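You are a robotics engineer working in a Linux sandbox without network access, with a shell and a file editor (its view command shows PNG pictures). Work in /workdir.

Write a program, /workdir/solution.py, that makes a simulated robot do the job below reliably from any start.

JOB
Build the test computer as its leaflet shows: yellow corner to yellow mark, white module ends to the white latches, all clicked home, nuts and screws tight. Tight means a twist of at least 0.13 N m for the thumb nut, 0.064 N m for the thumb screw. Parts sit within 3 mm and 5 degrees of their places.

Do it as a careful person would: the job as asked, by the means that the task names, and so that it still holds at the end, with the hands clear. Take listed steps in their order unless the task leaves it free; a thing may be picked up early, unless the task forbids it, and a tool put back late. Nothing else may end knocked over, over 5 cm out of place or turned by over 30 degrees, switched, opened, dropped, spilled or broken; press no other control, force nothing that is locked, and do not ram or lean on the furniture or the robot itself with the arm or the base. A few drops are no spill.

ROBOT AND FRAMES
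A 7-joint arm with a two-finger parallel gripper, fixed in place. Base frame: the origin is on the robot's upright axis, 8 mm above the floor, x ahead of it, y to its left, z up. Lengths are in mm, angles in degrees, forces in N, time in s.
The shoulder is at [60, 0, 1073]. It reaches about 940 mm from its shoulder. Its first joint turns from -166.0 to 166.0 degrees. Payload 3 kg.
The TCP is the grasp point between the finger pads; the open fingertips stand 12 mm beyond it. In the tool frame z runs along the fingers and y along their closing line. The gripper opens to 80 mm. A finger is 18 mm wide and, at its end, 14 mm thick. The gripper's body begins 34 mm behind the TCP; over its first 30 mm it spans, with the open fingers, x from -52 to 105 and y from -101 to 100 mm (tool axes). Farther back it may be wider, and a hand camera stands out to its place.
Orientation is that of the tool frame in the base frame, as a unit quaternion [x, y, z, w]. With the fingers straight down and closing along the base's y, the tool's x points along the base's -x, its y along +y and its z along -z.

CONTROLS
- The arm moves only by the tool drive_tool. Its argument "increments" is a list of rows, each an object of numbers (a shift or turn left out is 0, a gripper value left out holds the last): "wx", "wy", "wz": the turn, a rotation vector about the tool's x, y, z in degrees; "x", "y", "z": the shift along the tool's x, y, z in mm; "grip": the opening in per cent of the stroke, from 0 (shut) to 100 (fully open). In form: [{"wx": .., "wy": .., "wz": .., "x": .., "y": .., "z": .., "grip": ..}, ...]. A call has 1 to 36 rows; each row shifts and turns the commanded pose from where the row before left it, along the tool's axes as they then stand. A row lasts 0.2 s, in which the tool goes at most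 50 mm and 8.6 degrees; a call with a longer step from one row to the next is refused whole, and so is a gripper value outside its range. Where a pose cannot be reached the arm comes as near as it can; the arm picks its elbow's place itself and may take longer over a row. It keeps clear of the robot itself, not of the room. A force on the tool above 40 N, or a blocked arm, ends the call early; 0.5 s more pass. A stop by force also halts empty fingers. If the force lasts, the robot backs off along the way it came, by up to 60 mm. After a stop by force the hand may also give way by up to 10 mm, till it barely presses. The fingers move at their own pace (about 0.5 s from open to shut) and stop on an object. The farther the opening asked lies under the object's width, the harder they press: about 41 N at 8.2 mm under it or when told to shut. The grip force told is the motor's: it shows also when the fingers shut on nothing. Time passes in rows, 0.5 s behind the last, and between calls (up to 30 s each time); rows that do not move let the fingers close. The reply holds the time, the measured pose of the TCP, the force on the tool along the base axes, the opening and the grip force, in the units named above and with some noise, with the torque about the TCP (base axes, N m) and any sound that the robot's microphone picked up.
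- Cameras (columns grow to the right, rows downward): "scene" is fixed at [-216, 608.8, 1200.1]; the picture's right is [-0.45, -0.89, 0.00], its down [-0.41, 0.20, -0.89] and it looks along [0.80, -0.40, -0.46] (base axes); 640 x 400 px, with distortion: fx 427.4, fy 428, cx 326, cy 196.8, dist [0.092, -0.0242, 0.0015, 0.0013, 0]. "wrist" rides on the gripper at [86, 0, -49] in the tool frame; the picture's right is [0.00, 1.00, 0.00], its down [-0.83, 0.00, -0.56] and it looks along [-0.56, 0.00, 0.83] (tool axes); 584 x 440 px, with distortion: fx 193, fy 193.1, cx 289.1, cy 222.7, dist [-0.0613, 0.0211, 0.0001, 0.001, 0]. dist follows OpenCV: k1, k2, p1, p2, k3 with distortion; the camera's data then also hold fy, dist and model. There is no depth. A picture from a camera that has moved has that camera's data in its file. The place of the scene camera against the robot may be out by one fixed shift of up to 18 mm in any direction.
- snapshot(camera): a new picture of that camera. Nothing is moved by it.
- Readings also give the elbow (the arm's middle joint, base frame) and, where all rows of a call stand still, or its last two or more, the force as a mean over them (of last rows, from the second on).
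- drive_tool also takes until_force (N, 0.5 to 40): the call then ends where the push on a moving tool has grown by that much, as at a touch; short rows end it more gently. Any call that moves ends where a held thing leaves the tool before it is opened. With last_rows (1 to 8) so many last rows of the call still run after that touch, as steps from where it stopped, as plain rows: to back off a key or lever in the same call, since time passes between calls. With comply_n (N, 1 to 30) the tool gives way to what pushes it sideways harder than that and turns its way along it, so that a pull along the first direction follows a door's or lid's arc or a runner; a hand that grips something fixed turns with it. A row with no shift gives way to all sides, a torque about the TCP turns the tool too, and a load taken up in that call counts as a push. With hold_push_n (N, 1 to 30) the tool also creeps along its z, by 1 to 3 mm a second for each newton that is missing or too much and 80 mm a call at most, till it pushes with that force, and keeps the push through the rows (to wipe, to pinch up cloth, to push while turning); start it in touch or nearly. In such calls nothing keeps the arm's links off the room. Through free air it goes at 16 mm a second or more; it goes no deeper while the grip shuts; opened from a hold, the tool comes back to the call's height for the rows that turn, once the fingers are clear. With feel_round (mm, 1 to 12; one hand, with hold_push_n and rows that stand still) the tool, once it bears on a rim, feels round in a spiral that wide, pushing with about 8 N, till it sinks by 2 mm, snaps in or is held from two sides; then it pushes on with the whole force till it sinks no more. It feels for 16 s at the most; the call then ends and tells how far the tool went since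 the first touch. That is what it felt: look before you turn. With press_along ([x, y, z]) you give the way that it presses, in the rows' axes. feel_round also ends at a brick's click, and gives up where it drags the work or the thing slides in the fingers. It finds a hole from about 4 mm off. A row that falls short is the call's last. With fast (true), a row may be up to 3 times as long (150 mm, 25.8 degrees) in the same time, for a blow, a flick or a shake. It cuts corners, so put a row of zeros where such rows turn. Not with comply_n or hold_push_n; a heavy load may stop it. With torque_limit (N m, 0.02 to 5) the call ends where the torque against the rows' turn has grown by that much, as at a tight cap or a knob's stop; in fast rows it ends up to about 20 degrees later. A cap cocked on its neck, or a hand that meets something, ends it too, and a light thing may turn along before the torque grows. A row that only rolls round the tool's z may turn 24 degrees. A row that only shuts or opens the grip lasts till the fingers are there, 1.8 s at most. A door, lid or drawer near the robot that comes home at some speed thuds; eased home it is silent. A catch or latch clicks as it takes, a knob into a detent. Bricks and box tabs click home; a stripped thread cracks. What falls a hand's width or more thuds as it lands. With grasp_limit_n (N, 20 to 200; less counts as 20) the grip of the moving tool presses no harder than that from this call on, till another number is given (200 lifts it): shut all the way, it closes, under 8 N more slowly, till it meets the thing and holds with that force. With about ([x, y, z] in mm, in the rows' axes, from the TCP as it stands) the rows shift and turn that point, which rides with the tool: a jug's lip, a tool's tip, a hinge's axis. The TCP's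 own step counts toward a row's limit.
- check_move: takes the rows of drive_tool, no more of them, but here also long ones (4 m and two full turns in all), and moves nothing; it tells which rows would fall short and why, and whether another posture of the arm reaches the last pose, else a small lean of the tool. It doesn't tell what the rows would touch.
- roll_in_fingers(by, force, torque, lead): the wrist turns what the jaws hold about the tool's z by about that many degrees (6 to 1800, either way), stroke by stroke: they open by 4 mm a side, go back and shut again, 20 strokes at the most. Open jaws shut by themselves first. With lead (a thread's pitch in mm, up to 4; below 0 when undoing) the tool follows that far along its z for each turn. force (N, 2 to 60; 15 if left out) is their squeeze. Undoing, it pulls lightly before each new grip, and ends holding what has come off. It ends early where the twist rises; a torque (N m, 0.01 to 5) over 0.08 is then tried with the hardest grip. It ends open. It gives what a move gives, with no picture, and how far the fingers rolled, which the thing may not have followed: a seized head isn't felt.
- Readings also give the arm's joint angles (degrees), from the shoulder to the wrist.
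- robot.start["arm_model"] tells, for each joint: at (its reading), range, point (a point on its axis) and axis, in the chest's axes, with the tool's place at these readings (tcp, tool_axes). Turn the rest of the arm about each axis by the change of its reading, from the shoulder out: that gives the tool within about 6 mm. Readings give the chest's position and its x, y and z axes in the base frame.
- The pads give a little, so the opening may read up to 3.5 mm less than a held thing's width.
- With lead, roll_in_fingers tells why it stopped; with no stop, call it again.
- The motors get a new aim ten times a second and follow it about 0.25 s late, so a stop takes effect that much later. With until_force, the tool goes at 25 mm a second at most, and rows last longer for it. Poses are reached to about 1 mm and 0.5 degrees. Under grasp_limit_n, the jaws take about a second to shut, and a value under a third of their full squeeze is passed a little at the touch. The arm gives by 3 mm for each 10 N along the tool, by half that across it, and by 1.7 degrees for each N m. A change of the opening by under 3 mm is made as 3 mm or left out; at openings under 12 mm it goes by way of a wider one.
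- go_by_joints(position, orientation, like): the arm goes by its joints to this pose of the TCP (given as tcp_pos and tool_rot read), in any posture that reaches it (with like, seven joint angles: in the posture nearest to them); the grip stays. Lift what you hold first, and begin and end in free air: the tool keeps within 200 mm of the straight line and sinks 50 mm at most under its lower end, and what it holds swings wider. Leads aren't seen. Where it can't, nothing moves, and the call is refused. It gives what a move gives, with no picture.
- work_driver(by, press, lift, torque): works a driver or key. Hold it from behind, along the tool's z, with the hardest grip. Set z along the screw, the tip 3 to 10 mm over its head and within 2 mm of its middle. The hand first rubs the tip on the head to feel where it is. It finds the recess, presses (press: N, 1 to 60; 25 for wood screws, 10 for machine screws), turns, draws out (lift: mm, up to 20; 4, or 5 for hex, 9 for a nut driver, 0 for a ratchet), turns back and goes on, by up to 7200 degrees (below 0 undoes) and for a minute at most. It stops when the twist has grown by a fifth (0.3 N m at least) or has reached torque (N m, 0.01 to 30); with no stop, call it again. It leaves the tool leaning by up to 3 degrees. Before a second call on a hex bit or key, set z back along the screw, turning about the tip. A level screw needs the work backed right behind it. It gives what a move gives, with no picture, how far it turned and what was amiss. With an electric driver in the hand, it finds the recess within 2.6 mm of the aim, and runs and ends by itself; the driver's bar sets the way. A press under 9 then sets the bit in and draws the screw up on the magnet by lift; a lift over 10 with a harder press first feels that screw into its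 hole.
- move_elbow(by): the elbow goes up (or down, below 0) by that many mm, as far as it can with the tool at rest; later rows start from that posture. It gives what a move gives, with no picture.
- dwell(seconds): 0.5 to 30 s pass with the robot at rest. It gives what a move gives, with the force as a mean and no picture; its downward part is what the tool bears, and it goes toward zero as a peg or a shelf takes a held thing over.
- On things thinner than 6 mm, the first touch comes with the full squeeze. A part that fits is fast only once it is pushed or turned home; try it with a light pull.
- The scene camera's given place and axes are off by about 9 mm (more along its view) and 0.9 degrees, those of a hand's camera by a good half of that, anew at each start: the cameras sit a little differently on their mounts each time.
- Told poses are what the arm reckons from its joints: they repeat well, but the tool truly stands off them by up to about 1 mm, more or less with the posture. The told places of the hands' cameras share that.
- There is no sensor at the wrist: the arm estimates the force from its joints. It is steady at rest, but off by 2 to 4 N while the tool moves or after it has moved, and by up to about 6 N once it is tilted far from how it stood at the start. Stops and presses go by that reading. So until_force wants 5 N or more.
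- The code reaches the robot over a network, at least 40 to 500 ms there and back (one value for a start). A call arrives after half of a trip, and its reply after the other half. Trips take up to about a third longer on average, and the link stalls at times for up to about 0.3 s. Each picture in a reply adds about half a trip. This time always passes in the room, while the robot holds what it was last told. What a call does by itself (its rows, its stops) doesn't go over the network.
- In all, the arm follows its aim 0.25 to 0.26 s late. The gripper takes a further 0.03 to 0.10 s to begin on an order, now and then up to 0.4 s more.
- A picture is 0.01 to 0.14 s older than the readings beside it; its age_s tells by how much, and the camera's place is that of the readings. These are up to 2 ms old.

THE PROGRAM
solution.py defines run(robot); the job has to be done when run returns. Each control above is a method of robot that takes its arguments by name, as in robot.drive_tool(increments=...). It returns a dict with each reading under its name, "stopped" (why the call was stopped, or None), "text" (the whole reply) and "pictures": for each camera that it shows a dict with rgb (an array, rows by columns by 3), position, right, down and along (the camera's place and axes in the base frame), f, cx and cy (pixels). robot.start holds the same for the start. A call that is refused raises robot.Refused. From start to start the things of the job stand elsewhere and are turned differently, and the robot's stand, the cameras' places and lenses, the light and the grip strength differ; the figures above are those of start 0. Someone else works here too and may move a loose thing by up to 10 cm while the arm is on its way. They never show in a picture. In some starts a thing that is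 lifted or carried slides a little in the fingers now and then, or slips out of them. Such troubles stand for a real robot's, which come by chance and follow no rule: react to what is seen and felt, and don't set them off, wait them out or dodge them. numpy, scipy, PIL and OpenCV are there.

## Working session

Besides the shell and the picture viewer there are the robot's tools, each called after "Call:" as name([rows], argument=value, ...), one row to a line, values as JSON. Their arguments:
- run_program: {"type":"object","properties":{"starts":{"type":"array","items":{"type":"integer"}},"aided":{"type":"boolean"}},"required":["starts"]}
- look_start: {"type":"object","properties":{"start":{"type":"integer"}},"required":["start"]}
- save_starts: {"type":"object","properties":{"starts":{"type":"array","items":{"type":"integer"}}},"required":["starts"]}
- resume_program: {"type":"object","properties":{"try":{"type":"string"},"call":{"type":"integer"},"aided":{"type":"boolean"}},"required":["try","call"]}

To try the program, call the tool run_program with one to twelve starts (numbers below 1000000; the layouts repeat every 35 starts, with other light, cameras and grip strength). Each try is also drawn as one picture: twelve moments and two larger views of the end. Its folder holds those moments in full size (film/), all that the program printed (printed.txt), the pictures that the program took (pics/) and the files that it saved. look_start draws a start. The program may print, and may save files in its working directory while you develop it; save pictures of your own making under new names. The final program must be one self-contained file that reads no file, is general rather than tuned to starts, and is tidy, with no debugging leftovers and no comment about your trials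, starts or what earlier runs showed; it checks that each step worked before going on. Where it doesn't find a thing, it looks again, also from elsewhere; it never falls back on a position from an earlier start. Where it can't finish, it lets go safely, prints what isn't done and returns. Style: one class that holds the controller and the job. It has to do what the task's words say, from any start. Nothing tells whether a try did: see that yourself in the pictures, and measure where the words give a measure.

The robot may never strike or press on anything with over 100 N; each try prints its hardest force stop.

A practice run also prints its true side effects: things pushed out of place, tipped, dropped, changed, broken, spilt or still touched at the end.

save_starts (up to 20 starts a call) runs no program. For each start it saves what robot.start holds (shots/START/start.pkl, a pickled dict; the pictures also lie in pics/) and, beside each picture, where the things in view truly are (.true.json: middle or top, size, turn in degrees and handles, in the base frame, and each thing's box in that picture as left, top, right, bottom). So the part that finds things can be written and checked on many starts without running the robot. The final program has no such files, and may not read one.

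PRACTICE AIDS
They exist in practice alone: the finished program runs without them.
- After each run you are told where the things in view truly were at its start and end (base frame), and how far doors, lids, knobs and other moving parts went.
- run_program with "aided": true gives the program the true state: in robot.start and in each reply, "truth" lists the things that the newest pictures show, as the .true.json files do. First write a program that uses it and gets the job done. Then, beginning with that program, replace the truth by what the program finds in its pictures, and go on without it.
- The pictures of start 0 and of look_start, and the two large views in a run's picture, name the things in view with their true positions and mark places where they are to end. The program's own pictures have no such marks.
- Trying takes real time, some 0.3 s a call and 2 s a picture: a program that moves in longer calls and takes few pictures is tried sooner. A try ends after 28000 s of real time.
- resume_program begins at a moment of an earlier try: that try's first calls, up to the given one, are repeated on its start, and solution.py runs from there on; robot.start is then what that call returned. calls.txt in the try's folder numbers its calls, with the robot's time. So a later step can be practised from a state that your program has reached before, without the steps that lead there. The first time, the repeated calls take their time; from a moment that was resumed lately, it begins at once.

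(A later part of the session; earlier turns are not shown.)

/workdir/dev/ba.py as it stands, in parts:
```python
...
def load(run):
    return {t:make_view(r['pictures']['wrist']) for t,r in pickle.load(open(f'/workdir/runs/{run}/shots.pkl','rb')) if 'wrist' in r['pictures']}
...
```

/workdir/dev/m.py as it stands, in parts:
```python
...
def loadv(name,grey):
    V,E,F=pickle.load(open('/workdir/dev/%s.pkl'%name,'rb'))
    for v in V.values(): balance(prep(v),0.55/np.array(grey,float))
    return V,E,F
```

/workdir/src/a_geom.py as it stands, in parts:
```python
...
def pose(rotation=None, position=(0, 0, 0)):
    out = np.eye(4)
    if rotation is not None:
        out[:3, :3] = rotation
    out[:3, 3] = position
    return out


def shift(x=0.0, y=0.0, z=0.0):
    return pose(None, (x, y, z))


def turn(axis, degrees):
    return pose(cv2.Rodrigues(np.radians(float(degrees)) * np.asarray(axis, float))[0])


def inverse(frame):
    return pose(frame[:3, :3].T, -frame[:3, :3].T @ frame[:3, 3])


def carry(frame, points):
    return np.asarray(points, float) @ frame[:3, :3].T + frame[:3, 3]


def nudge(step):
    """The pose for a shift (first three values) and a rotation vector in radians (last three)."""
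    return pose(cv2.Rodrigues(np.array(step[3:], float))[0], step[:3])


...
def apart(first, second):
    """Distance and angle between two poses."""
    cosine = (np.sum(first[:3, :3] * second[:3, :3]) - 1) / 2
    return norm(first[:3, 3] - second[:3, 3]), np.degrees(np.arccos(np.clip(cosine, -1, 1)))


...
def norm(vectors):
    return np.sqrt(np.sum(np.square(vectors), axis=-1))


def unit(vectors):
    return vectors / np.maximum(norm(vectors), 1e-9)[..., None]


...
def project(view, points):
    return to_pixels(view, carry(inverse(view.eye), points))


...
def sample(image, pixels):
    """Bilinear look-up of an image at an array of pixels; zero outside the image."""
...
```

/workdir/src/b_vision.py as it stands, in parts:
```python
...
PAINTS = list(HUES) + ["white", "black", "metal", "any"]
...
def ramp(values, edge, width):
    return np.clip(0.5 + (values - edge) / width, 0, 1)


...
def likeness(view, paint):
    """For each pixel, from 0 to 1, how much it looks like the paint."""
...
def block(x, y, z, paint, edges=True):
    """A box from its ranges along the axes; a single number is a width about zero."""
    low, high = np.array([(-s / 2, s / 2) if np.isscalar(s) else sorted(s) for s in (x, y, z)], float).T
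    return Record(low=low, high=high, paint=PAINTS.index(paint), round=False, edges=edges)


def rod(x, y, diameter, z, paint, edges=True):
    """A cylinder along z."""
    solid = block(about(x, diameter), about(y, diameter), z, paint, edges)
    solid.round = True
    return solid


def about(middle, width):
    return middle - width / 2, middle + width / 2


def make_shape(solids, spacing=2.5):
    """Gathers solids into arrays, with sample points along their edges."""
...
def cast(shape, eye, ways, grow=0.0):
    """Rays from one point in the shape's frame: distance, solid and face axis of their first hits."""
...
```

Call:
run_program(starts=[4], aided=true)

```text
start 4: the program ran to its end; ended at 135 s after 73 calls; force stops 0; side effects: none; picture: runs/008_start4/film.png
truly, at the start (base frame, mm): processor middle [458.0, 265.0, 759.0], turned -4.0 degrees; heat sink middle [668.0, 411.0, 765.0], turned -105.0 degrees; thumb nut middle [510.0, 324.0, 753.0], turned 105.0 degrees; thumb nut middle [687.0, 249.0, 753.0], turned -154.0 degrees; cooler fan middle [611.0, 329.0, 752.0], turned -35.0 degrees; long memory module middle [487.0, 487.0, 769.0], turned -7.0 degrees; long memory module middle [513.0, 484.0, 769.0], turned -7.0 degrees; long memory module middle [539.0, 481.0, 769.0], turned -7.0 degrees; long memory module middle [565.0, 478.0, 769.0], turned -7.0 degrees; graphics card middle [37.0, 589.0, 785.0], turned -13.0 degrees; network card middle [83.0, 561.0, 756.0], turned -13.0 degrees; sound card middle [-49.0, 615.0, 785.0], turned -13.0 degrees; thumb screw middle [336.0, 662.0, 751.0], turned 105.0 degrees; thumb screw middle [162.0, 312.0, 751.0], turned 71.0 degrees; thumb screw middle [-137.0, 519.0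, 751.0], turned 138.0 degrees; boot stick middle [570.0, 245.0, 771.0], turned 4.0 degrees
truly, at the end (base frame, mm): processor middle [458.0, 265.0, 759.0], turned -4.0 degrees; heat sink middle [668.0, 411.0, 765.0], turned -105.0 degrees; thumb nut middle [510.0, 324.0, 753.0], turned 105.0 degrees; thumb nut middle [687.0, 249.0, 753.0], turned -154.0 degrees; cooler fan middle [611.0, 329.0, 752.0], turned -35.0 degrees; long memory module middle [487.0, 487.0, 769.0], turned -7.0 degrees; long memory module middle [513.0, 484.0, 769.0], turned -7.0 degrees; long memory module middle [539.0, 481.0, 769.0], turned -7.0 degrees; long memory module middle [565.0, 478.0, 769.0], turned -7.0 degrees; graphics card middle [37.0, 589.0, 785.0], turned -13.0 degrees; network card middle [83.0, 561.0, 756.0], turned -13.0 degrees; sound card middle [-49.0, 615.0, 785.0], turned -13.0 degrees; thumb screw middle [336.0, 662.0, 751.0], turned 105.0 degrees; thumb screw middle [162.0, 312.0, 751.0], turned 71.0 degrees; thumb screw middle [-137.0, 519.0, 751.0], turned 138.0 degrees; boot stick middle [570.0, 245.0, 771.0], turned 4.0 degrees
 -1.51  3.    0.    0.    0.  ] sd [0.28 0.34 0.16 0.   0.   0.  ] F [-1.02 -1.5   0.55] [0.6  1.05 0.52]
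0 [0.4 0.  0. ] [-1.14 -1.47  3.54  0.    0.    0.  ] [-0.8, -1.6, 1.0]
0 [0.8 0.  0. ] [-0.14 -1.97  3.54  0.    0.    0.  ] [-1.1, -1.8, 1.7]
0 [1.2 0.  0. ] [-0.24 -1.87  3.54  0.    0.    0.  ] [-1.0, -1.8, 1.7]
0 [1.6 0.  0. ] [-0.24 -1.87  3.54  0.    0.    0.  ] [-1.1, -1.8, 1.7]
0 [2. 0. 0.] [ 1.16 -1.47  3.34  0.    0.    0.  ] [-0.9, -1.6, 1.7]
0 [2.4 0.  0. ] [ 1.16 -1.47  3.34  0.    0.    0.  ] [-0.9, -1.6, 1.6]
0 [2. 0. 0.] [ 1.16 -1.47  3.34  0.    0.    0.  ] [-1.0, -1.5, 1.6]
0 [1.6 0.  0. ] [ 1.16 -1.47  3.34  0.    0.    0.  ] [-0.9, -1.5, 1.7]
0 [1.2 0.  0. ] [-0.24 -1.87  3.44  0.    0.    0.  ] [-0.3, -1.2, 0.9]
0 [0.8 0.  0. ] [-0.24 -1.87  3.34  0.    0.    0.  ] [-0.2, -1.3, 0.9]
1 [0.8 0.4 0. ] [-0.24 -1.87  3.34  0.    0.    0.  ] [-0.2, -1.2, 0.8]
1 [0.8 0.8 0. ] [ 0.26 -0.97  3.44  0.    0.    0.  ] [-0.8, -1.4, 0.3]
1 [0.8 1.2 0. ] [-0.64 -0.47  3.54  0.    0.    0.  ] [-1.1, -0.9, -1.4]
1 [0.8 1.6 0. ] [-0.64 -0.47  3.54  0.    0.    0.  ] [-1.2, -1.0, -1.4]
1 [0.8 2.  0. ] [-0.24  0.43  3.44  0.    0.    0.  ] [-1.5, 0.2, -1.4]
1 [0.8 2.4 0. ] [-0.24  0.53  3.54  0.    0.    0.  ] [-1.5, 0.2, -1.4]
1 [0.8 2.  0. ] [-0.24  0.53  3.54  0.    0.    0.  ] [-1.4, 0.2, -1.4]
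1 [0.8 1.6 0. ] [-0.24  0.53  3.54  0.    0.    0.  ] [-1.4, 0.2, -1.3]
1 [0.8 1.2 0. ] [-0.64 -0.57  3.54  0.    0.    0.  ] [-1.7, -1.0, -0.7]
1 [0.8 0.8 0. ] [-0.64 -0.57  3.44  0.    0.    0.  ] [-1.7, -0.9, -0.7]
2 [0.8 0.8 0.4] [-0.64 -0.57  3.44  0.    0.    0.  ] [-1.6, -0.9, -0.8]
2 [0.8 0.8 0.8] [-0.64 -0.57  3.44  0.    0.    0.  ] [-1.7, -0.9, -0.7]
2 [0.8 0.8 1.2] [ 0.46 -1.07  4.34  0.    0.    0.  ] [-2.1, -0.3, 0.4]
2 [0.8 0.8 1.6] [ 0.46 -1.07  4.24  0.    0.    0.  ] [-2.2, -0.3, 0.3]
2 [0.8 0.8 2. ] [ 0.06 -0.97  5.44  0.    0.    0.  ] [-1.2, -0.9, -0.1]
2 [0.8 0.8 2.4] [ 0.06 -1.07  5.34  0.    0.    0.  ] [-1.2, -0.8, -0.2]
2 [0.8 0.8 2. ] [ 0.06 -1.07  5.34  0.    0.    0.  ] [-1.2, -0.9, -0.1]
2 [0.8 0.8 1.6] [ 0.56 -0.87  4.34  0.    0.    0.  ] [-1.6, -0.5, -0.1]
2 [0.8 0.8 1.2] [ 0.56 -0.87  4.44  0.    0.    0.  ] [-1.5, -0.5, -0.2]
2 [0.8 0.8 0.8] [ 0.56 -0.77  4.44  0.    0.    0.  ] [-1.5, -0.6, -0.3]
[ 0.56 -0.77  4.44  0.    0.    0.  ]
[ 0.56 -0.77  4.44  0.    0.    0.  ]
[ 0.56 -0.77  4.44  0.    0.    0.  ]
[ 0.56 -0.77  4.44  0.    0.    0.  ]
[ 0.56 -0.77  4.44  0.    0.    0.  ]
[ 0.56 -0.77  4.44  0.    0.    0.  ]
```

```bash
cd /workdir; head -6 runs/008_start4/printed.txt
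```

```text
plain mean [-0.67 -0.07 -0.05 -0.    0.08 -0.02] sd [0.33 0.36 0.2  0.07 0.05 0.04] F [-1.43 -2.03  1.  ] [0.68 0.56 0.37]
hold mean [-0.53  0.05 -0.3   0.    0.    0.  ] sd [0.21 0.28 0.38 0.   0.   0.  ] F [-1.02 -1.4   0.73] [0.86 0.47 0.67]
slow mean [-0.63 -0.14  0.1   0.    0.    0.  ] sd [0.25 0.23 0.3  0.   0.   0.  ] F [-0.88 -1.48  0.87] [0.75 0.95 0.77]
dither mean [-0.26 -0.41  1.19  0.    0.    0.  ] sd [0.27 0.2  0.6  0.   0.   0.  ] F [-1.22 -1.25  0.83] [0.78 0.71 0.72]
dither2 mean [-0.49 -1.45  2.25  0.    0.    0.  ] sd [0.27 0.5  0.34 0.   0.   0.  ] F [-1.   -0.78  1.25] [0.32 0.7  0.97]
down mean [-1.05 -1.51  3.    0.    0.    0.  ] sd [0.28 0.34 0.16 0.   0.   0.  ] F [-1.02 -1.5   0.55] [0.6  1.05 0.52]
```

```bash
cd /workdir
cat >> src/b_vision.py <<'EOF'
def skin(shape, spacing):
    """Points on the outer faces of a shape, with their normals, paints and areas."""
    rows = []
    for solid in shape.solids:
        size, middle = solid.high - solid.low, (solid.high + solid.low) / 2
        counts = np.maximum(np.round(size / spacing), 1).astype(int)
        lines = [solid.low[k] + size[k] * (np.arange(counts[k]) + 0.5) / counts[k] for k in range(3)]
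        for axis, side in itertools.product((2,) if solid.round else range(3), (-1, 1)):
            level = [middle[axis] + side * size[axis] / 2]
            area = np.prod(np.delete(size / counts, axis))
            rows += [(*point, *(side * np.eye(3)[axis]), solid.paint, area)
                     for point in itertools.product(*lines[:axis], level, *lines[axis + 1:])
                     if not solid.round or norm(point[:2] - middle[:2]) < size[0] / 2]
        around = max(6, 3 * counts[0]) if solid.round else 0
        for angle in np.linspace(0, 2 * np.pi, around, endpoint=False):
            out = np.array([np.cos(angle), np.sin(angle)])
            rows += [(*(middle[:2] + out * size[0] / 2), z, *out, 0, solid.paint,
                      np.pi * size[0] * size[2] / around / counts[2]) for z in lines[2]]
    rows = np.array(rows)
    rows = rows[distance_to(shape, rows[:, :3] + 0.03 * rows[:, 3:6]) > 0.01]
    return Record(points=rows[:, :3], normals=rows[:, 3:6], paint=rows[:, 6].astype(int), area=rows[:, 7])


def distance_to(shape, points):
    """Signed distances of points, given in the shape's frame, from its surface."""
    half = (shape.high - shape.low) / 2
    off = np.abs(points[:, None] - (shape.high + shape.low) / 2)
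    over = off - half
    over[:, shape.round, 0] = norm(off[:, shape.round, :2]) - half[shape.round, 0]
    over[:, shape.round, 1] = -1e3
    return (norm(np.maximum(over, 0)) + np.minimum(over.max(2), 0)).min(1)


DIRECTIONS = unit(np.array([way for way in itertools.product(range(-2, 3), repeat=3) if np.abs(way).max() == 2]))


def patches(shape):
    """A coarse skin, with the directions from which each of its points can be seen."""
    if not hasattr(shape, "patches"):
        sides = np.sort(shape.size)
        shape.patches = faces = skin(shape, np.sqrt(sides[2] * (sides[1] + sides[0]) / 130))
        large = faces.area > 0.08 * np.median(faces.area)
        for name, values in list(vars(faces).items()):
            setattr(faces, name, values[large])
        eyes = shape.middle + DIRECTIONS * 8 * sides[2]
        faces.open = np.array([(faces.normals @ way < 0.05) | (
            cast(shape, eye, unit(faces.points - eye))[0] > norm(faces.points - eye) - 0.2)
            for way, eye in zip(DIRECTIONS, eyes)])
    return shape.patches


def evidence(view, paint):
    """For each pixel, from -1 to 1, whether it shows a part of that paint; 0 where the hand hides it."""
    if ("evidence", paint) not in view.maps:
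        like = likeness(view, paint)
        if paint in ("metal", "white"):
            like = like * standing_out(view)
        view.maps["evidence", paint] = (2 * like - 1) * view.clear * (paint != "any")
    return view.maps["evidence", paint]


def standing_out(view):
    """For each pixel, from 0 to 1, how little it looks like the smooth grey of the bench."""
    if "standing out" not in view.maps:
        grey = np.log(view.image.mean(2) + 0.05)
        detail = np.abs(cv2.GaussianBlur(grey, (0, 0), 0.6) - cv2.GaussianBlur(grey, (0, 0), 2.0))
        view.maps["standing out"] = np.maximum.reduce([
            ramp(cv2.GaussianBlur(detail, (0, 0), 1.2), 0.035, 0.04),
            ramp(view.hsv[..., 2], 0.8, 0.15), ramp(view.hsv[..., 1], 0.22, 0.1)]).astype(np.float32)
    return view.maps["standing out"]


def agreement(views, shape, frames):
    """For each of many poses, from -1 to 1, how well the views show the shape's paints there."""
    faces = patches(shape)
    points = np.einsum("kij,nj->kni", frames[:, :3, :3], faces.points, optimize=True) + frames[:, None, :3, 3]
    total, count = np.zeros(len(frames)), np.zeros(len(frames))
    for view in views:
        eyes = np.einsum("kji,kj->ki", frames[:, :3, :3], view.eye[:3, 3] - frames[:, :3, 3])
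        ways = unit(eyes - shape.middle)
        shown = np.maximum(ways @ faces.normals.T, 0) * faces.area * faces.open[np.argmax(ways @ DIRECTIONS.T, 1)]
        pixels = project(view, points)
        for paint in np.unique(faces.paint):
            mine = faces.paint == paint
            total += np.sum(sample(evidence(view, PAINTS[paint]), pixels[:, mine]) * shown[:, mine], 1)
        count += np.sum(sample(view.clear, pixels) * shown, 1)
    return total, total / np.maximum(count, 1e-6)


def search_shape(views, shape, frames, doubt, rounds=9, keep=4):
    """Improves the best of many guessed poses by random steps; returns them with their agreement."""
    chance = np.random.default_rng(0)
    frames = np.array(frames)
    totals = np.concatenate([agreement(views, shape, frames[k:k + 200])[0] for k in range(0, len(frames), 200)])
    leaders = []
    for frame in frames[np.argsort(-totals)[:150]]:
        if len(leaders) < keep and all(apart(frame, other)[1] > 35 or apart(frame, other)[0] > 40
                                       for other in leaders):
            leaders.append(frame)
    found = []
    for frame in leaders:
        for scale in np.geomspace(1, 0.12, rounds):
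            steps = chance.normal(size=(48, 6)) * doubt * scale
            steps[0] = 0
            middle = pose(None, carry(frame, shape.middle))
            tried = np.array([middle @ nudge(step) @ inverse(middle) @ frame for step in steps])
            best = np.argsort(-agreement(views, shape, tried)[0])[:5]
            frame = middle @ nudge(np.average(steps[best], 0, (6, 4, 3, 2, 1))) @ inverse(middle) @ frame
        total, share = agreement(views, shape, frame[None])
        found.append(Record(frame=frame, total=total[0], share=share[0]))
    return sorted(found, key=lambda each: -each.total)


EOF
cat > src/c_models.py <<'EOF'
from b_vision import *  # DEV
# ---------------------------------------------------------------- the kit

# The board's frame: origin in the middle of its top face, y toward the screw rail, z up.
BENCH = -21.6
SOCKET = (55.0, -5.0, 3.3)
STUDS = [(55.0, -57.0), (55.0, 47.0)]
STUD_TOP = 30.0
MODULE_SLOTS = [(x, -5.0, 3.0) for x in (-7.0, 117.0, -29.0, 139.0)]
CARD_SLOTS = {"sound card": (-138.0, 45.0, 3.0), "network card": (-98.0, 45.0, 3.0),
              "graphics card": (-58.0, 45.0, 3.0)}
SCREW_HOLES = [(x, 135.0) for x in (-138.0, -98.0, -58.0)]
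RAIL_TOP = 70.5
PORT = (55.0, -100.0, 3.0)


def corners(middle, inner, leg, z):
    """Four black angles round a rectangle with the half widths inner."""
    solids = []
    for signs in itertools.product((-1, 1), repeat=2):
        near, far, end = (np.array(middle[:2]) + np.multiply(signs, np.add(inner, k)) for k in (0, 2.4, -leg))
        solids += [block((near[0], far[0]), (end[1], far[1]), z, "black"),
                   block((end[0], far[0]), (near[1], far[1]), z, "black")]
    return solids


def board_shape():
    solids = [block(330, (-132, 150), (BENCH, -10.6), "black"), block(305, 244, (-1.6, 0), "teal"),
              block(about(SOCKET[0], 44), about(SOCKET[1], 44), (0, 0.7), "white"),
              block(about(SOCKET[0], 30), about(SOCKET[1], 30), (3.1, SOCKET[2]), "yellow"),
              block(about(PORT[0], 15.6), about(PORT[1], 7.8), (0, 14.4), "metal"),
              block((88, 140), (-116, -106), (0, 11.8), "white"), rod(-62, -62, 20, (0, 3.4), "metal"),
              block((-128, -88), (-92, -52), (0, 9), "metal"), block((5, 102), (79, 86), (0, 8), "any", False),
              block((-160, -36), (126, 144), (58.5, RAIL_TOP), "black")]
    solids += corners(SOCKET, (19.3, 19.3), 7, (0.7, 5.6))
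    solids += [block(about(x, 8), (126, 144), (-10.6, 58.5), "black") for x in (-156, -40)]
    solids += [rod(x, y, 4.2, (RAIL_TOP, RAIL_TOP + 0.05), "any") for x, y in SCREW_HOLES]
    solids += [block(x, (98, 122), (0, top), "metal") for x, top in (
        ((0, 16), 27.7), ((22, 40), 29.6), ((48, 78), 12.8), ((86, 102), 27.7), ((110, 140), 15.8))]
    for name, (x, y, _) in CARD_SLOTS.items():
        solids.append(block(about(x, 8.3), about(y, 94.6), (0, 10.1), "red" if name == "graphics card" else "white"))
    for x, y, _ in MODULE_SLOTS:
        solids += [block(about(x, 8.3), about(y, 143.6), (0, 10.1), "black"),
                   block(about(x, 6.6), (-81.9, -76.8), (0, 13), "white")]
    for x, y in STUDS:
        solids += [rod(x, y, 9, (0, 11.3), "metal"), rod(x, y, 4.8, (11.3, STUD_TOP - 1), "metal")]
    return make_shape(solids, 4)


def card_shape(paint, end, top, *extras):
    """Origin in the middle of the gold edge, y toward the bracket, z up."""
    return make_shape([block(1.6, (end, 77.6), (7, top), paint), block(1.7, 84, (0, 7), "yellow"),
                       block(18, (77.6, 79), (9, 69), "metal"), block(18, (79, 99.5), (67.6, 69), "metal"),
                       rod(0, 90, 5, (69, 69.05), "any"), block((-8, -0.8), (61, 77.6), (23, 41), "metal"), *extras])


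def sink_shape():
    solids = [block(78, 56, (5.5, 36), "metal"), block(21.5, 124, (4, 6.4), "metal"),
              block(36, 36, (0, 5.5), "metal", False)]
    solids += [rod(0, y, 6, (6.4, 6.45), "black") for y in (-52, 52)]
    return make_shape(solids + corners((0, 0), (30.4, 25.4), 7, (36, 41)))


SHAPES = {
    "board": board_shape(),
    "processor": make_shape([block(37.5, 37.5, (0, 1.4), "green"), block(32.2, 32.2, (1.4, 4.3), "white")] + [
        block((-18.8, -18.8 + side), (-18.8, -8.8 - side), (1.3, 4.4), "yellow", False) for side in (2, 5, 8)], 2),
    "heat sink": sink_shape(),
    "thumb nut": make_shape([rod(0, 0, 11.8, (0, 16.2), "metal"), rod(0, 0, 17.5, (16.2, 30), "yellow")], 1.5),
    "cooler fan": make_shape([block(60, 50, (0, 15), "black"), rod(0, 0, 44, (15, 15.2), "copper")]),
    "memory module": make_shape([block(6, (-52.5, 66.3), (7, 38), "blue"), block(6, (-66.3, -52.5), (7, 15), "blue"),
                                 block(6.3, (-66.4, -52.5), (15, 38), "white"), block(1.4, 133, (0, 7), "any", False)]),
    "sound card": card_shape("yellow", -57, 59),
    "network card": card_shape("green", -47, 52),
    "graphics card": card_shape("red", -68, 62.3, block((-12.7, -0.8), (-60, 52.5), (13.5, 56), "red")),
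    "thumb screw": make_shape([rod(0, 0, 3.2, (0, 7.3), "metal"), rod(0, 0, 6, (7.3, 13.5), "metal"),
                               rod(0, 0, 13.2, (13.5, 25), "metal")], 1.2),
    "boot stick": make_shape([block(17.5, 8.6, (12, 44.6), "orange"), block(12, 4.5, (0, 12), "metal")], 2),
    "processor stand": make_shape([block(44, 44, (0, 3.3), "pink"), block(22, 22, (3.3, 13), "pink")]),
    "stick stand": make_shape([block(40, 30, (0, 14.5), "pink")]),
    "module tray": make_shape([block(104.5, 144.5, (0, 13), "pink")], 4),
    "card rack": make_shape([block(135, 96, (0, 13), "pink")], 4),
    "screw stand": make_shape([block(120, 28, (0, 10), "pink")] + [
        rod(x, 0, 4.2, (10, 10.05), "any") for x in (-40, 0, 40)]),
    "parcel": make_shape([block(150, 110, (0, 70), "black")], 6),
    "leaflet": make_shape([block(420, 3, (0, 297), "white")], 15),
}


# ---------------------------------------------------------------- the robot's build

def hand_shape(opening, cache={}):
    """Fingers, body, camera and wrist as boxes in the tool frame."""
    half = round(opening) / 2
    if half not in cache:
        solids = [block(width, (side * (half + inner), side * (half + outer)), z, "any", False)
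                  for side in (-1, 1) for width, inner, outer, z in (
                      (18, 0, 15, (4, 12)), (19, 0, 18, (-6, 4)), (20, 3, 22, (-15, -6)), (21, 3, 26.5, (-34, -15)))]
        solids += [block(x, y, z, "any", False) for x, y, z in (
            (40, 202, (-52, -34)), (52, 204, (-75, -52)), (64, 208, (-126, -75)), ((-53, -20), 36, (-86, -42)),
            ((20, 80), 12, (-92, -56)), ((70, 106), 28, (-72, -34)), ((-85, -10), (-85, -10), (-150, -103)))]
        cache[half] = make_shape(solids + [rod(0, 0, 96, (-262, -100), "any", False)])
    return cache[half]


UPPER_ARM, FOREARM, ELBOW_OFFSET, WRIST_OFFSET, HAND_LENGTH = 316.0, 384.0, 82.5, 88.0, 207.0


def tool_at(model, chest, joints):
    """The tool's pose at these joint angles."""
    frame = chest
    for point, axis, then, now in zip(model["point"], model["axis"], model["at"], joints):
        frame = frame @ shift(*point) @ turn(unit(np.array(axis)), now - then) @ inverse(shift(*point))
    return frame @ pose(Rotation.from_matrix(np.transpose(model["tool_axes"])).as_matrix(), model["tcp"])


def postures(tool, shoulder, limits):
    """The arm's postures for a tool pose, over a range of angles of its last joint."""
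    last = np.radians(np.tile(np.arange(limits[6, 0] + 2, limits[6, 1], 3.0), 2))[:, None]
    branch = np.repeat([[1], [-1]], len(last) // 2, axis=0)
    x, y, z = tool[:3, :3].T
    outward, axis6 = np.sin(last) * y - np.cos(last) * x, np.sin(last) * x + np.cos(last) * y
    wrist = tool[:3, 3] - shoulder - HAND_LENGTH * z - WRIST_OFFSET * outward
    a, b = 2 * (UPPER_ARM * FOREARM - ELBOW_OFFSET ** 2), 2 * ELBOW_OFFSET * (UPPER_ARM + FOREARM)
    stretch = (norm(wrist) ** 2 - UPPER_ARM ** 2 - FOREARM ** 2 - 2 * ELBOW_OFFSET ** 2) / np.hypot(a, b)
    bend = (np.arctan2(b, a) + np.arccos(np.clip(stretch, -1, 1)))[:, None]
    along = UPPER_ARM * np.cos(bend) + ELBOW_OFFSET * np.sin(bend) + FOREARM
    across = ELBOW_OFFSET * (np.cos(bend) - 1) - UPPER_ARM * np.sin(bend)
    flat = wrist - axis6 * np.sum(wrist * axis6, 1, keepdims=True)
    cosine = along / norm(flat)[:, None]
    axis5 = cosine * unit(flat) + branch * np.sqrt(np.maximum(1 - cosine ** 2, 0)) * np.cross(axis6, unit(flat))
    inward = (wrist - along * axis5) / across
    axis4, axis3 = np.cross(axis5, inward), np.cos(bend) * axis5 - np.sin(bend) * inward

    def angle(first, second, axis):
        return np.arctan2(np.sum(np.cross(first, second) * axis, 1), np.sum(first * second, 1))

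    axis2 = unit(np.cross(Z, axis3))
    axis2 *= np.where(np.sum(axis2 * axis4, 1) < 0, -1, 1)[:, None]
    joints = np.degrees(np.column_stack([
        np.arctan2(-axis2[:, 0], axis2[:, 1]), angle(Z, axis3, axis2), angle(axis2, axis4, axis3), bend,
        angle(axis4, axis6, axis5), (angle(axis5, z, axis6) + 1.5) % (2 * np.pi) - 1.5, last]))
    slack = np.minimum(joints - limits[:, 0], limits[:, 1] - joints).min(1)
    real = (np.abs(stretch) < 1) & (np.abs(cosine[:, 0]) < 1) & (slack > 0)
    swivel = np.degrees(angle(unit(np.cross(Z, wrist)), axis4, unit(wrist)))
    elbow = UPPER_ARM * axis3 + ELBOW_OFFSET * np.cross(axis4, axis3)
    return Record(joints=joints[real], slack=slack[real], swivel=swivel[real],
                  wrist=wrist[real] + shoulder, elbow=elbow[real] + shoulder)


EOF
cd dev; cat > t1.py <<'EOF'
from m import *
from c_models import *
import time
for i in (0,4,18,7):
    s=pickle.load(open(f'../shots/{i}/start.pkl','rb')); m=s['arm_model']
    chest=pose(np.array(s['chest axes']).T,s['chest position']); T=pose(Rotation.from_quat(s['tool_rot']).as_matrix(),s['tcp_pos'])
    t=time.time(); P=postures(T,carry(chest,m['point'][1]),np.array(m['range'])); t=time.time()-t
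    k=np.argmin(np.abs(P.joints[:,6]-s['joint angles'][6])+np.abs(P.swivel)*.05)
    print(s['joint angles'],P.joints[k],P.swivel[k],len(P.joints),t, np.max([apart(tool_at(m,chest,q),T) for q in P.joints],0))
V,E,F=loadv('s2',(118,132,138))
for k,v in V.items(): print(k,v.rgb[400:430,250:330].mean((0,1)).round(),end='; ')
EOF
python3 t1.py
```

```text
[-13.1, -41.3, -7.4, 153.7, -5.3, 67.5, -16.7] [-15.411 -41.204  -5.411 153.764  -3.859  67.359 -18.   ] 4.824598041547161 41 0.0008084774017333984 [0.136 0.   ]
[49.4, -27.8, 45.4, 137.8, 21.7, 64.3, 81.5] [ 48.48  -28.305  46.17  137.737  22.273  64.485  81.   ] -23.394591042032047 26 0.0006856918334960938 [0.156 0.019]
[-63.2, -13.5, -1.9, 133.4, -0.5, 60.1, -64.8] [-69.261 -13.52    3.891 133.405   1.049  60.089 -66.   ] -1.034352643354937 35 0.0006163120269775391 [0.065 0.008]
[4.0, -10.2, -11.2, 135.8, -2.4, 54.3, -5.5] [  1.435 -10.052  -8.661 135.748  -1.872  54.32   -6.   ] 1.6419411129300625 36 0.0005888938903808594 [0.154 0.009]
leaf0_-110 [ 96. 109. 111.]; leaf0_0 [84. 97. 98.]; leaf0_110 [ 94. 105. 106.]; leaf1_110 [ 92. 106. 108.]; leaf1_0 [ 95. 109. 112.]; leaf1_-110 [ 95. 106. 108.]; leaf2_-110 [80. 91. 92.]; leaf2_0 [81. 91. 94.]; leaf2_110 [ 83.  97. 100.]; cal0 [103. 116. 118.]; cal1 [151. 172. 179.]; cal2 [139. 157. 163.]; cal3 [116. 130. 132.]; cal4 [148. 167. 174.]; cal5 [ 90. 101. 100.]; cal6 [103. 114. 115.]; cal7 [ 97. 112. 114.]; top0 [115. 128. 133.]; top1 [131. 148. 154.]; top2 [134. 152. 158.]; top3 [143. 162. 168.]; top4 [142. 161. 167.]; top5 [153. 172. 178.]; top6 [143. 161. 167.]; 
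```

```bash
cd /workdir && ls && wc -l src/*.py dev/*.py && cat src/a_geom.py
```

```text
dev
pics
runs
shots
solution.py
src
start0
v
  137 src/a_geom.py
  349 src/b_vision.py
  150 src/c_models.py
   63 dev/ba.py
   28 dev/f1.py
    8 dev/f2.py
   38 dev/f3.py
   58 dev/m.py
   11 dev/t1.py
   31 dev/u.py
   50 dev/x0.py
  923 total
"""Builds the test computer: processor, heat sink, nuts, fan, modules, cards, screws, boot stick.

Lengths are in mm, angles in degrees unless a name says otherwise. A pose is a 4 x 4 matrix.
"""
import itertools
from types import SimpleNamespace as Record

import cv2
import numpy as np
from scipy import ndimage
from scipy.spatial.transform import Rotation

cv2.setNumThreads(1)


# ---------------------------------------------------------------- poses

X, Y, Z = np.eye(3)


def pose(rotation=None, position=(0, 0, 0)):
    out = np.eye(4)
    if rotation is not None:
        out[:3, :3] = rotation
    out[:3, 3] = position
    return out


def shift(x=0.0, y=0.0, z=0.0):
    return pose(None, (x, y, z))


def turn(axis, degrees):
    return pose(cv2.Rodrigues(np.radians(float(degrees)) * np.asarray(axis, float))[0])


def inverse(frame):
    return pose(frame[:3, :3].T, -frame[:3, :3].T @ frame[:3, 3])


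def carry(frame, points):
    return np.asarray(points, float) @ frame[:3, :3].T + frame[:3, 3]


def nudge(step):
    """The pose for a shift (first three values) and a rotation vector in radians (last three)."""
    return pose(cv2.Rodrigues(np.array(step[3:], float))[0], step[:3])


def step_of(frame):
    return np.r_[frame[:3, 3], Rotation.from_matrix(frame[:3, :3]).as_rotvec()]


def apart(first, second):
    """Distance and angle between two poses."""
    cosine = (np.sum(first[:3, :3] * second[:3, :3]) - 1) / 2
    return norm(first[:3, 3] - second[:3, 3]), np.degrees(np.arccos(np.clip(cosine, -1, 1)))


def between(first, second, share):
    spin = step_of(inverse(first) @ second)[3:]
    return pose(first[:3, :3] @ cv2.Rodrigues(spin * share)[0],
                first[:3, 3] + share * (second[:3, 3] - first[:3, 3]))


def norm(vectors):
    return np.sqrt(np.sum(np.square(vectors), axis=-1))


def unit(vectors):
    return vectors / np.maximum(norm(vectors), 1e-9)[..., None]


def heading(vector):
    return np.degrees(np.arctan2(vector[1], vector[0]))


def axes_from(z, x):
    """The rotation with this z axis whose x axis is nearest to x."""
    z = unit(np.asarray(z, float))
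    y = unit(np.cross(z, x))
    return np.column_stack([np.cross(y, z), y, z])


# ---------------------------------------------------------------- cameras

def make_view(picture):
    axes = np.column_stack([picture[name] for name in ("right", "down", "along")])
    told = pose(Rotation.from_matrix(axes).as_matrix(), picture["position"])
    return Record(rgb=np.asarray(picture["rgb"], np.uint8), told=told, eye=told,
                  focal=np.array([picture["f"], picture.get("fy", picture["f"])]),
                  centre=np.array([picture["cx"], picture["cy"]]),
                  lens=np.array(picture.get("dist", np.zeros(5)), float))


def distort(lens, flat):
    x, y = flat[..., 0], flat[..., 1]
    r2 = np.minimum(x * x + y * y, 4.0)
    gain = 1 + r2 * (lens[0] + r2 * (lens[1] + r2 * lens[4]))
    return np.stack([x * gain + 2 * lens[2] * x * y + lens[3] * (r2 + 2 * x * x),
                     y * gain + 2 * lens[3] * x * y + lens[2] * (r2 + 2 * y * y)], axis=-1)


def to_pixels(view, local):
    """Pixels of points that are given in the camera's frame."""
    depth = np.maximum(local[..., 2:], 1.0)
    pixels = distort(view.lens, np.clip(local[..., :2] / depth, -9, 9)) * view.focal + view.centre
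    return np.where(depth > 1.0, pixels, -999.0)


def project(view, points):
    return to_pixels(view, carry(inverse(view.eye), points))


def rays(view, pixels):
    wanted = (np.asarray(pixels, float) - view.centre) / view.focal
    flat = wanted.copy()
    for _ in range(12):
        flat += 0.8 * (wanted - distort(view.lens, flat))
    return unit(np.concatenate([flat, np.ones_like(flat[..., :1])], axis=-1)) @ view.eye[:3, :3].T


def on_level(view, pixels, height):
    way, eye = rays(view, pixels), view.eye[:3, 3]
    return eye + way * ((height - eye[2]) / np.minimum(way[..., 2:], -1e-3))


def sample(image, pixels):
    """Bilinear look-up of an image at an array of pixels; zero outside the image."""
    flat = np.asarray(pixels, np.float32).reshape(-1, 2)
    padded = np.zeros((len(flat) // 1024 + 1, 1024, 2), np.float32)
    padded.reshape(-1, 2)[:len(flat)] = flat
    values = cv2.remap(image, padded, None, cv2.INTER_LINEAR)
    values = values.reshape((-1,) + image.shape[2:])[:len(flat)]
    return values.reshape(np.shape(pixels)[:-1] + image.shape[2:])
```

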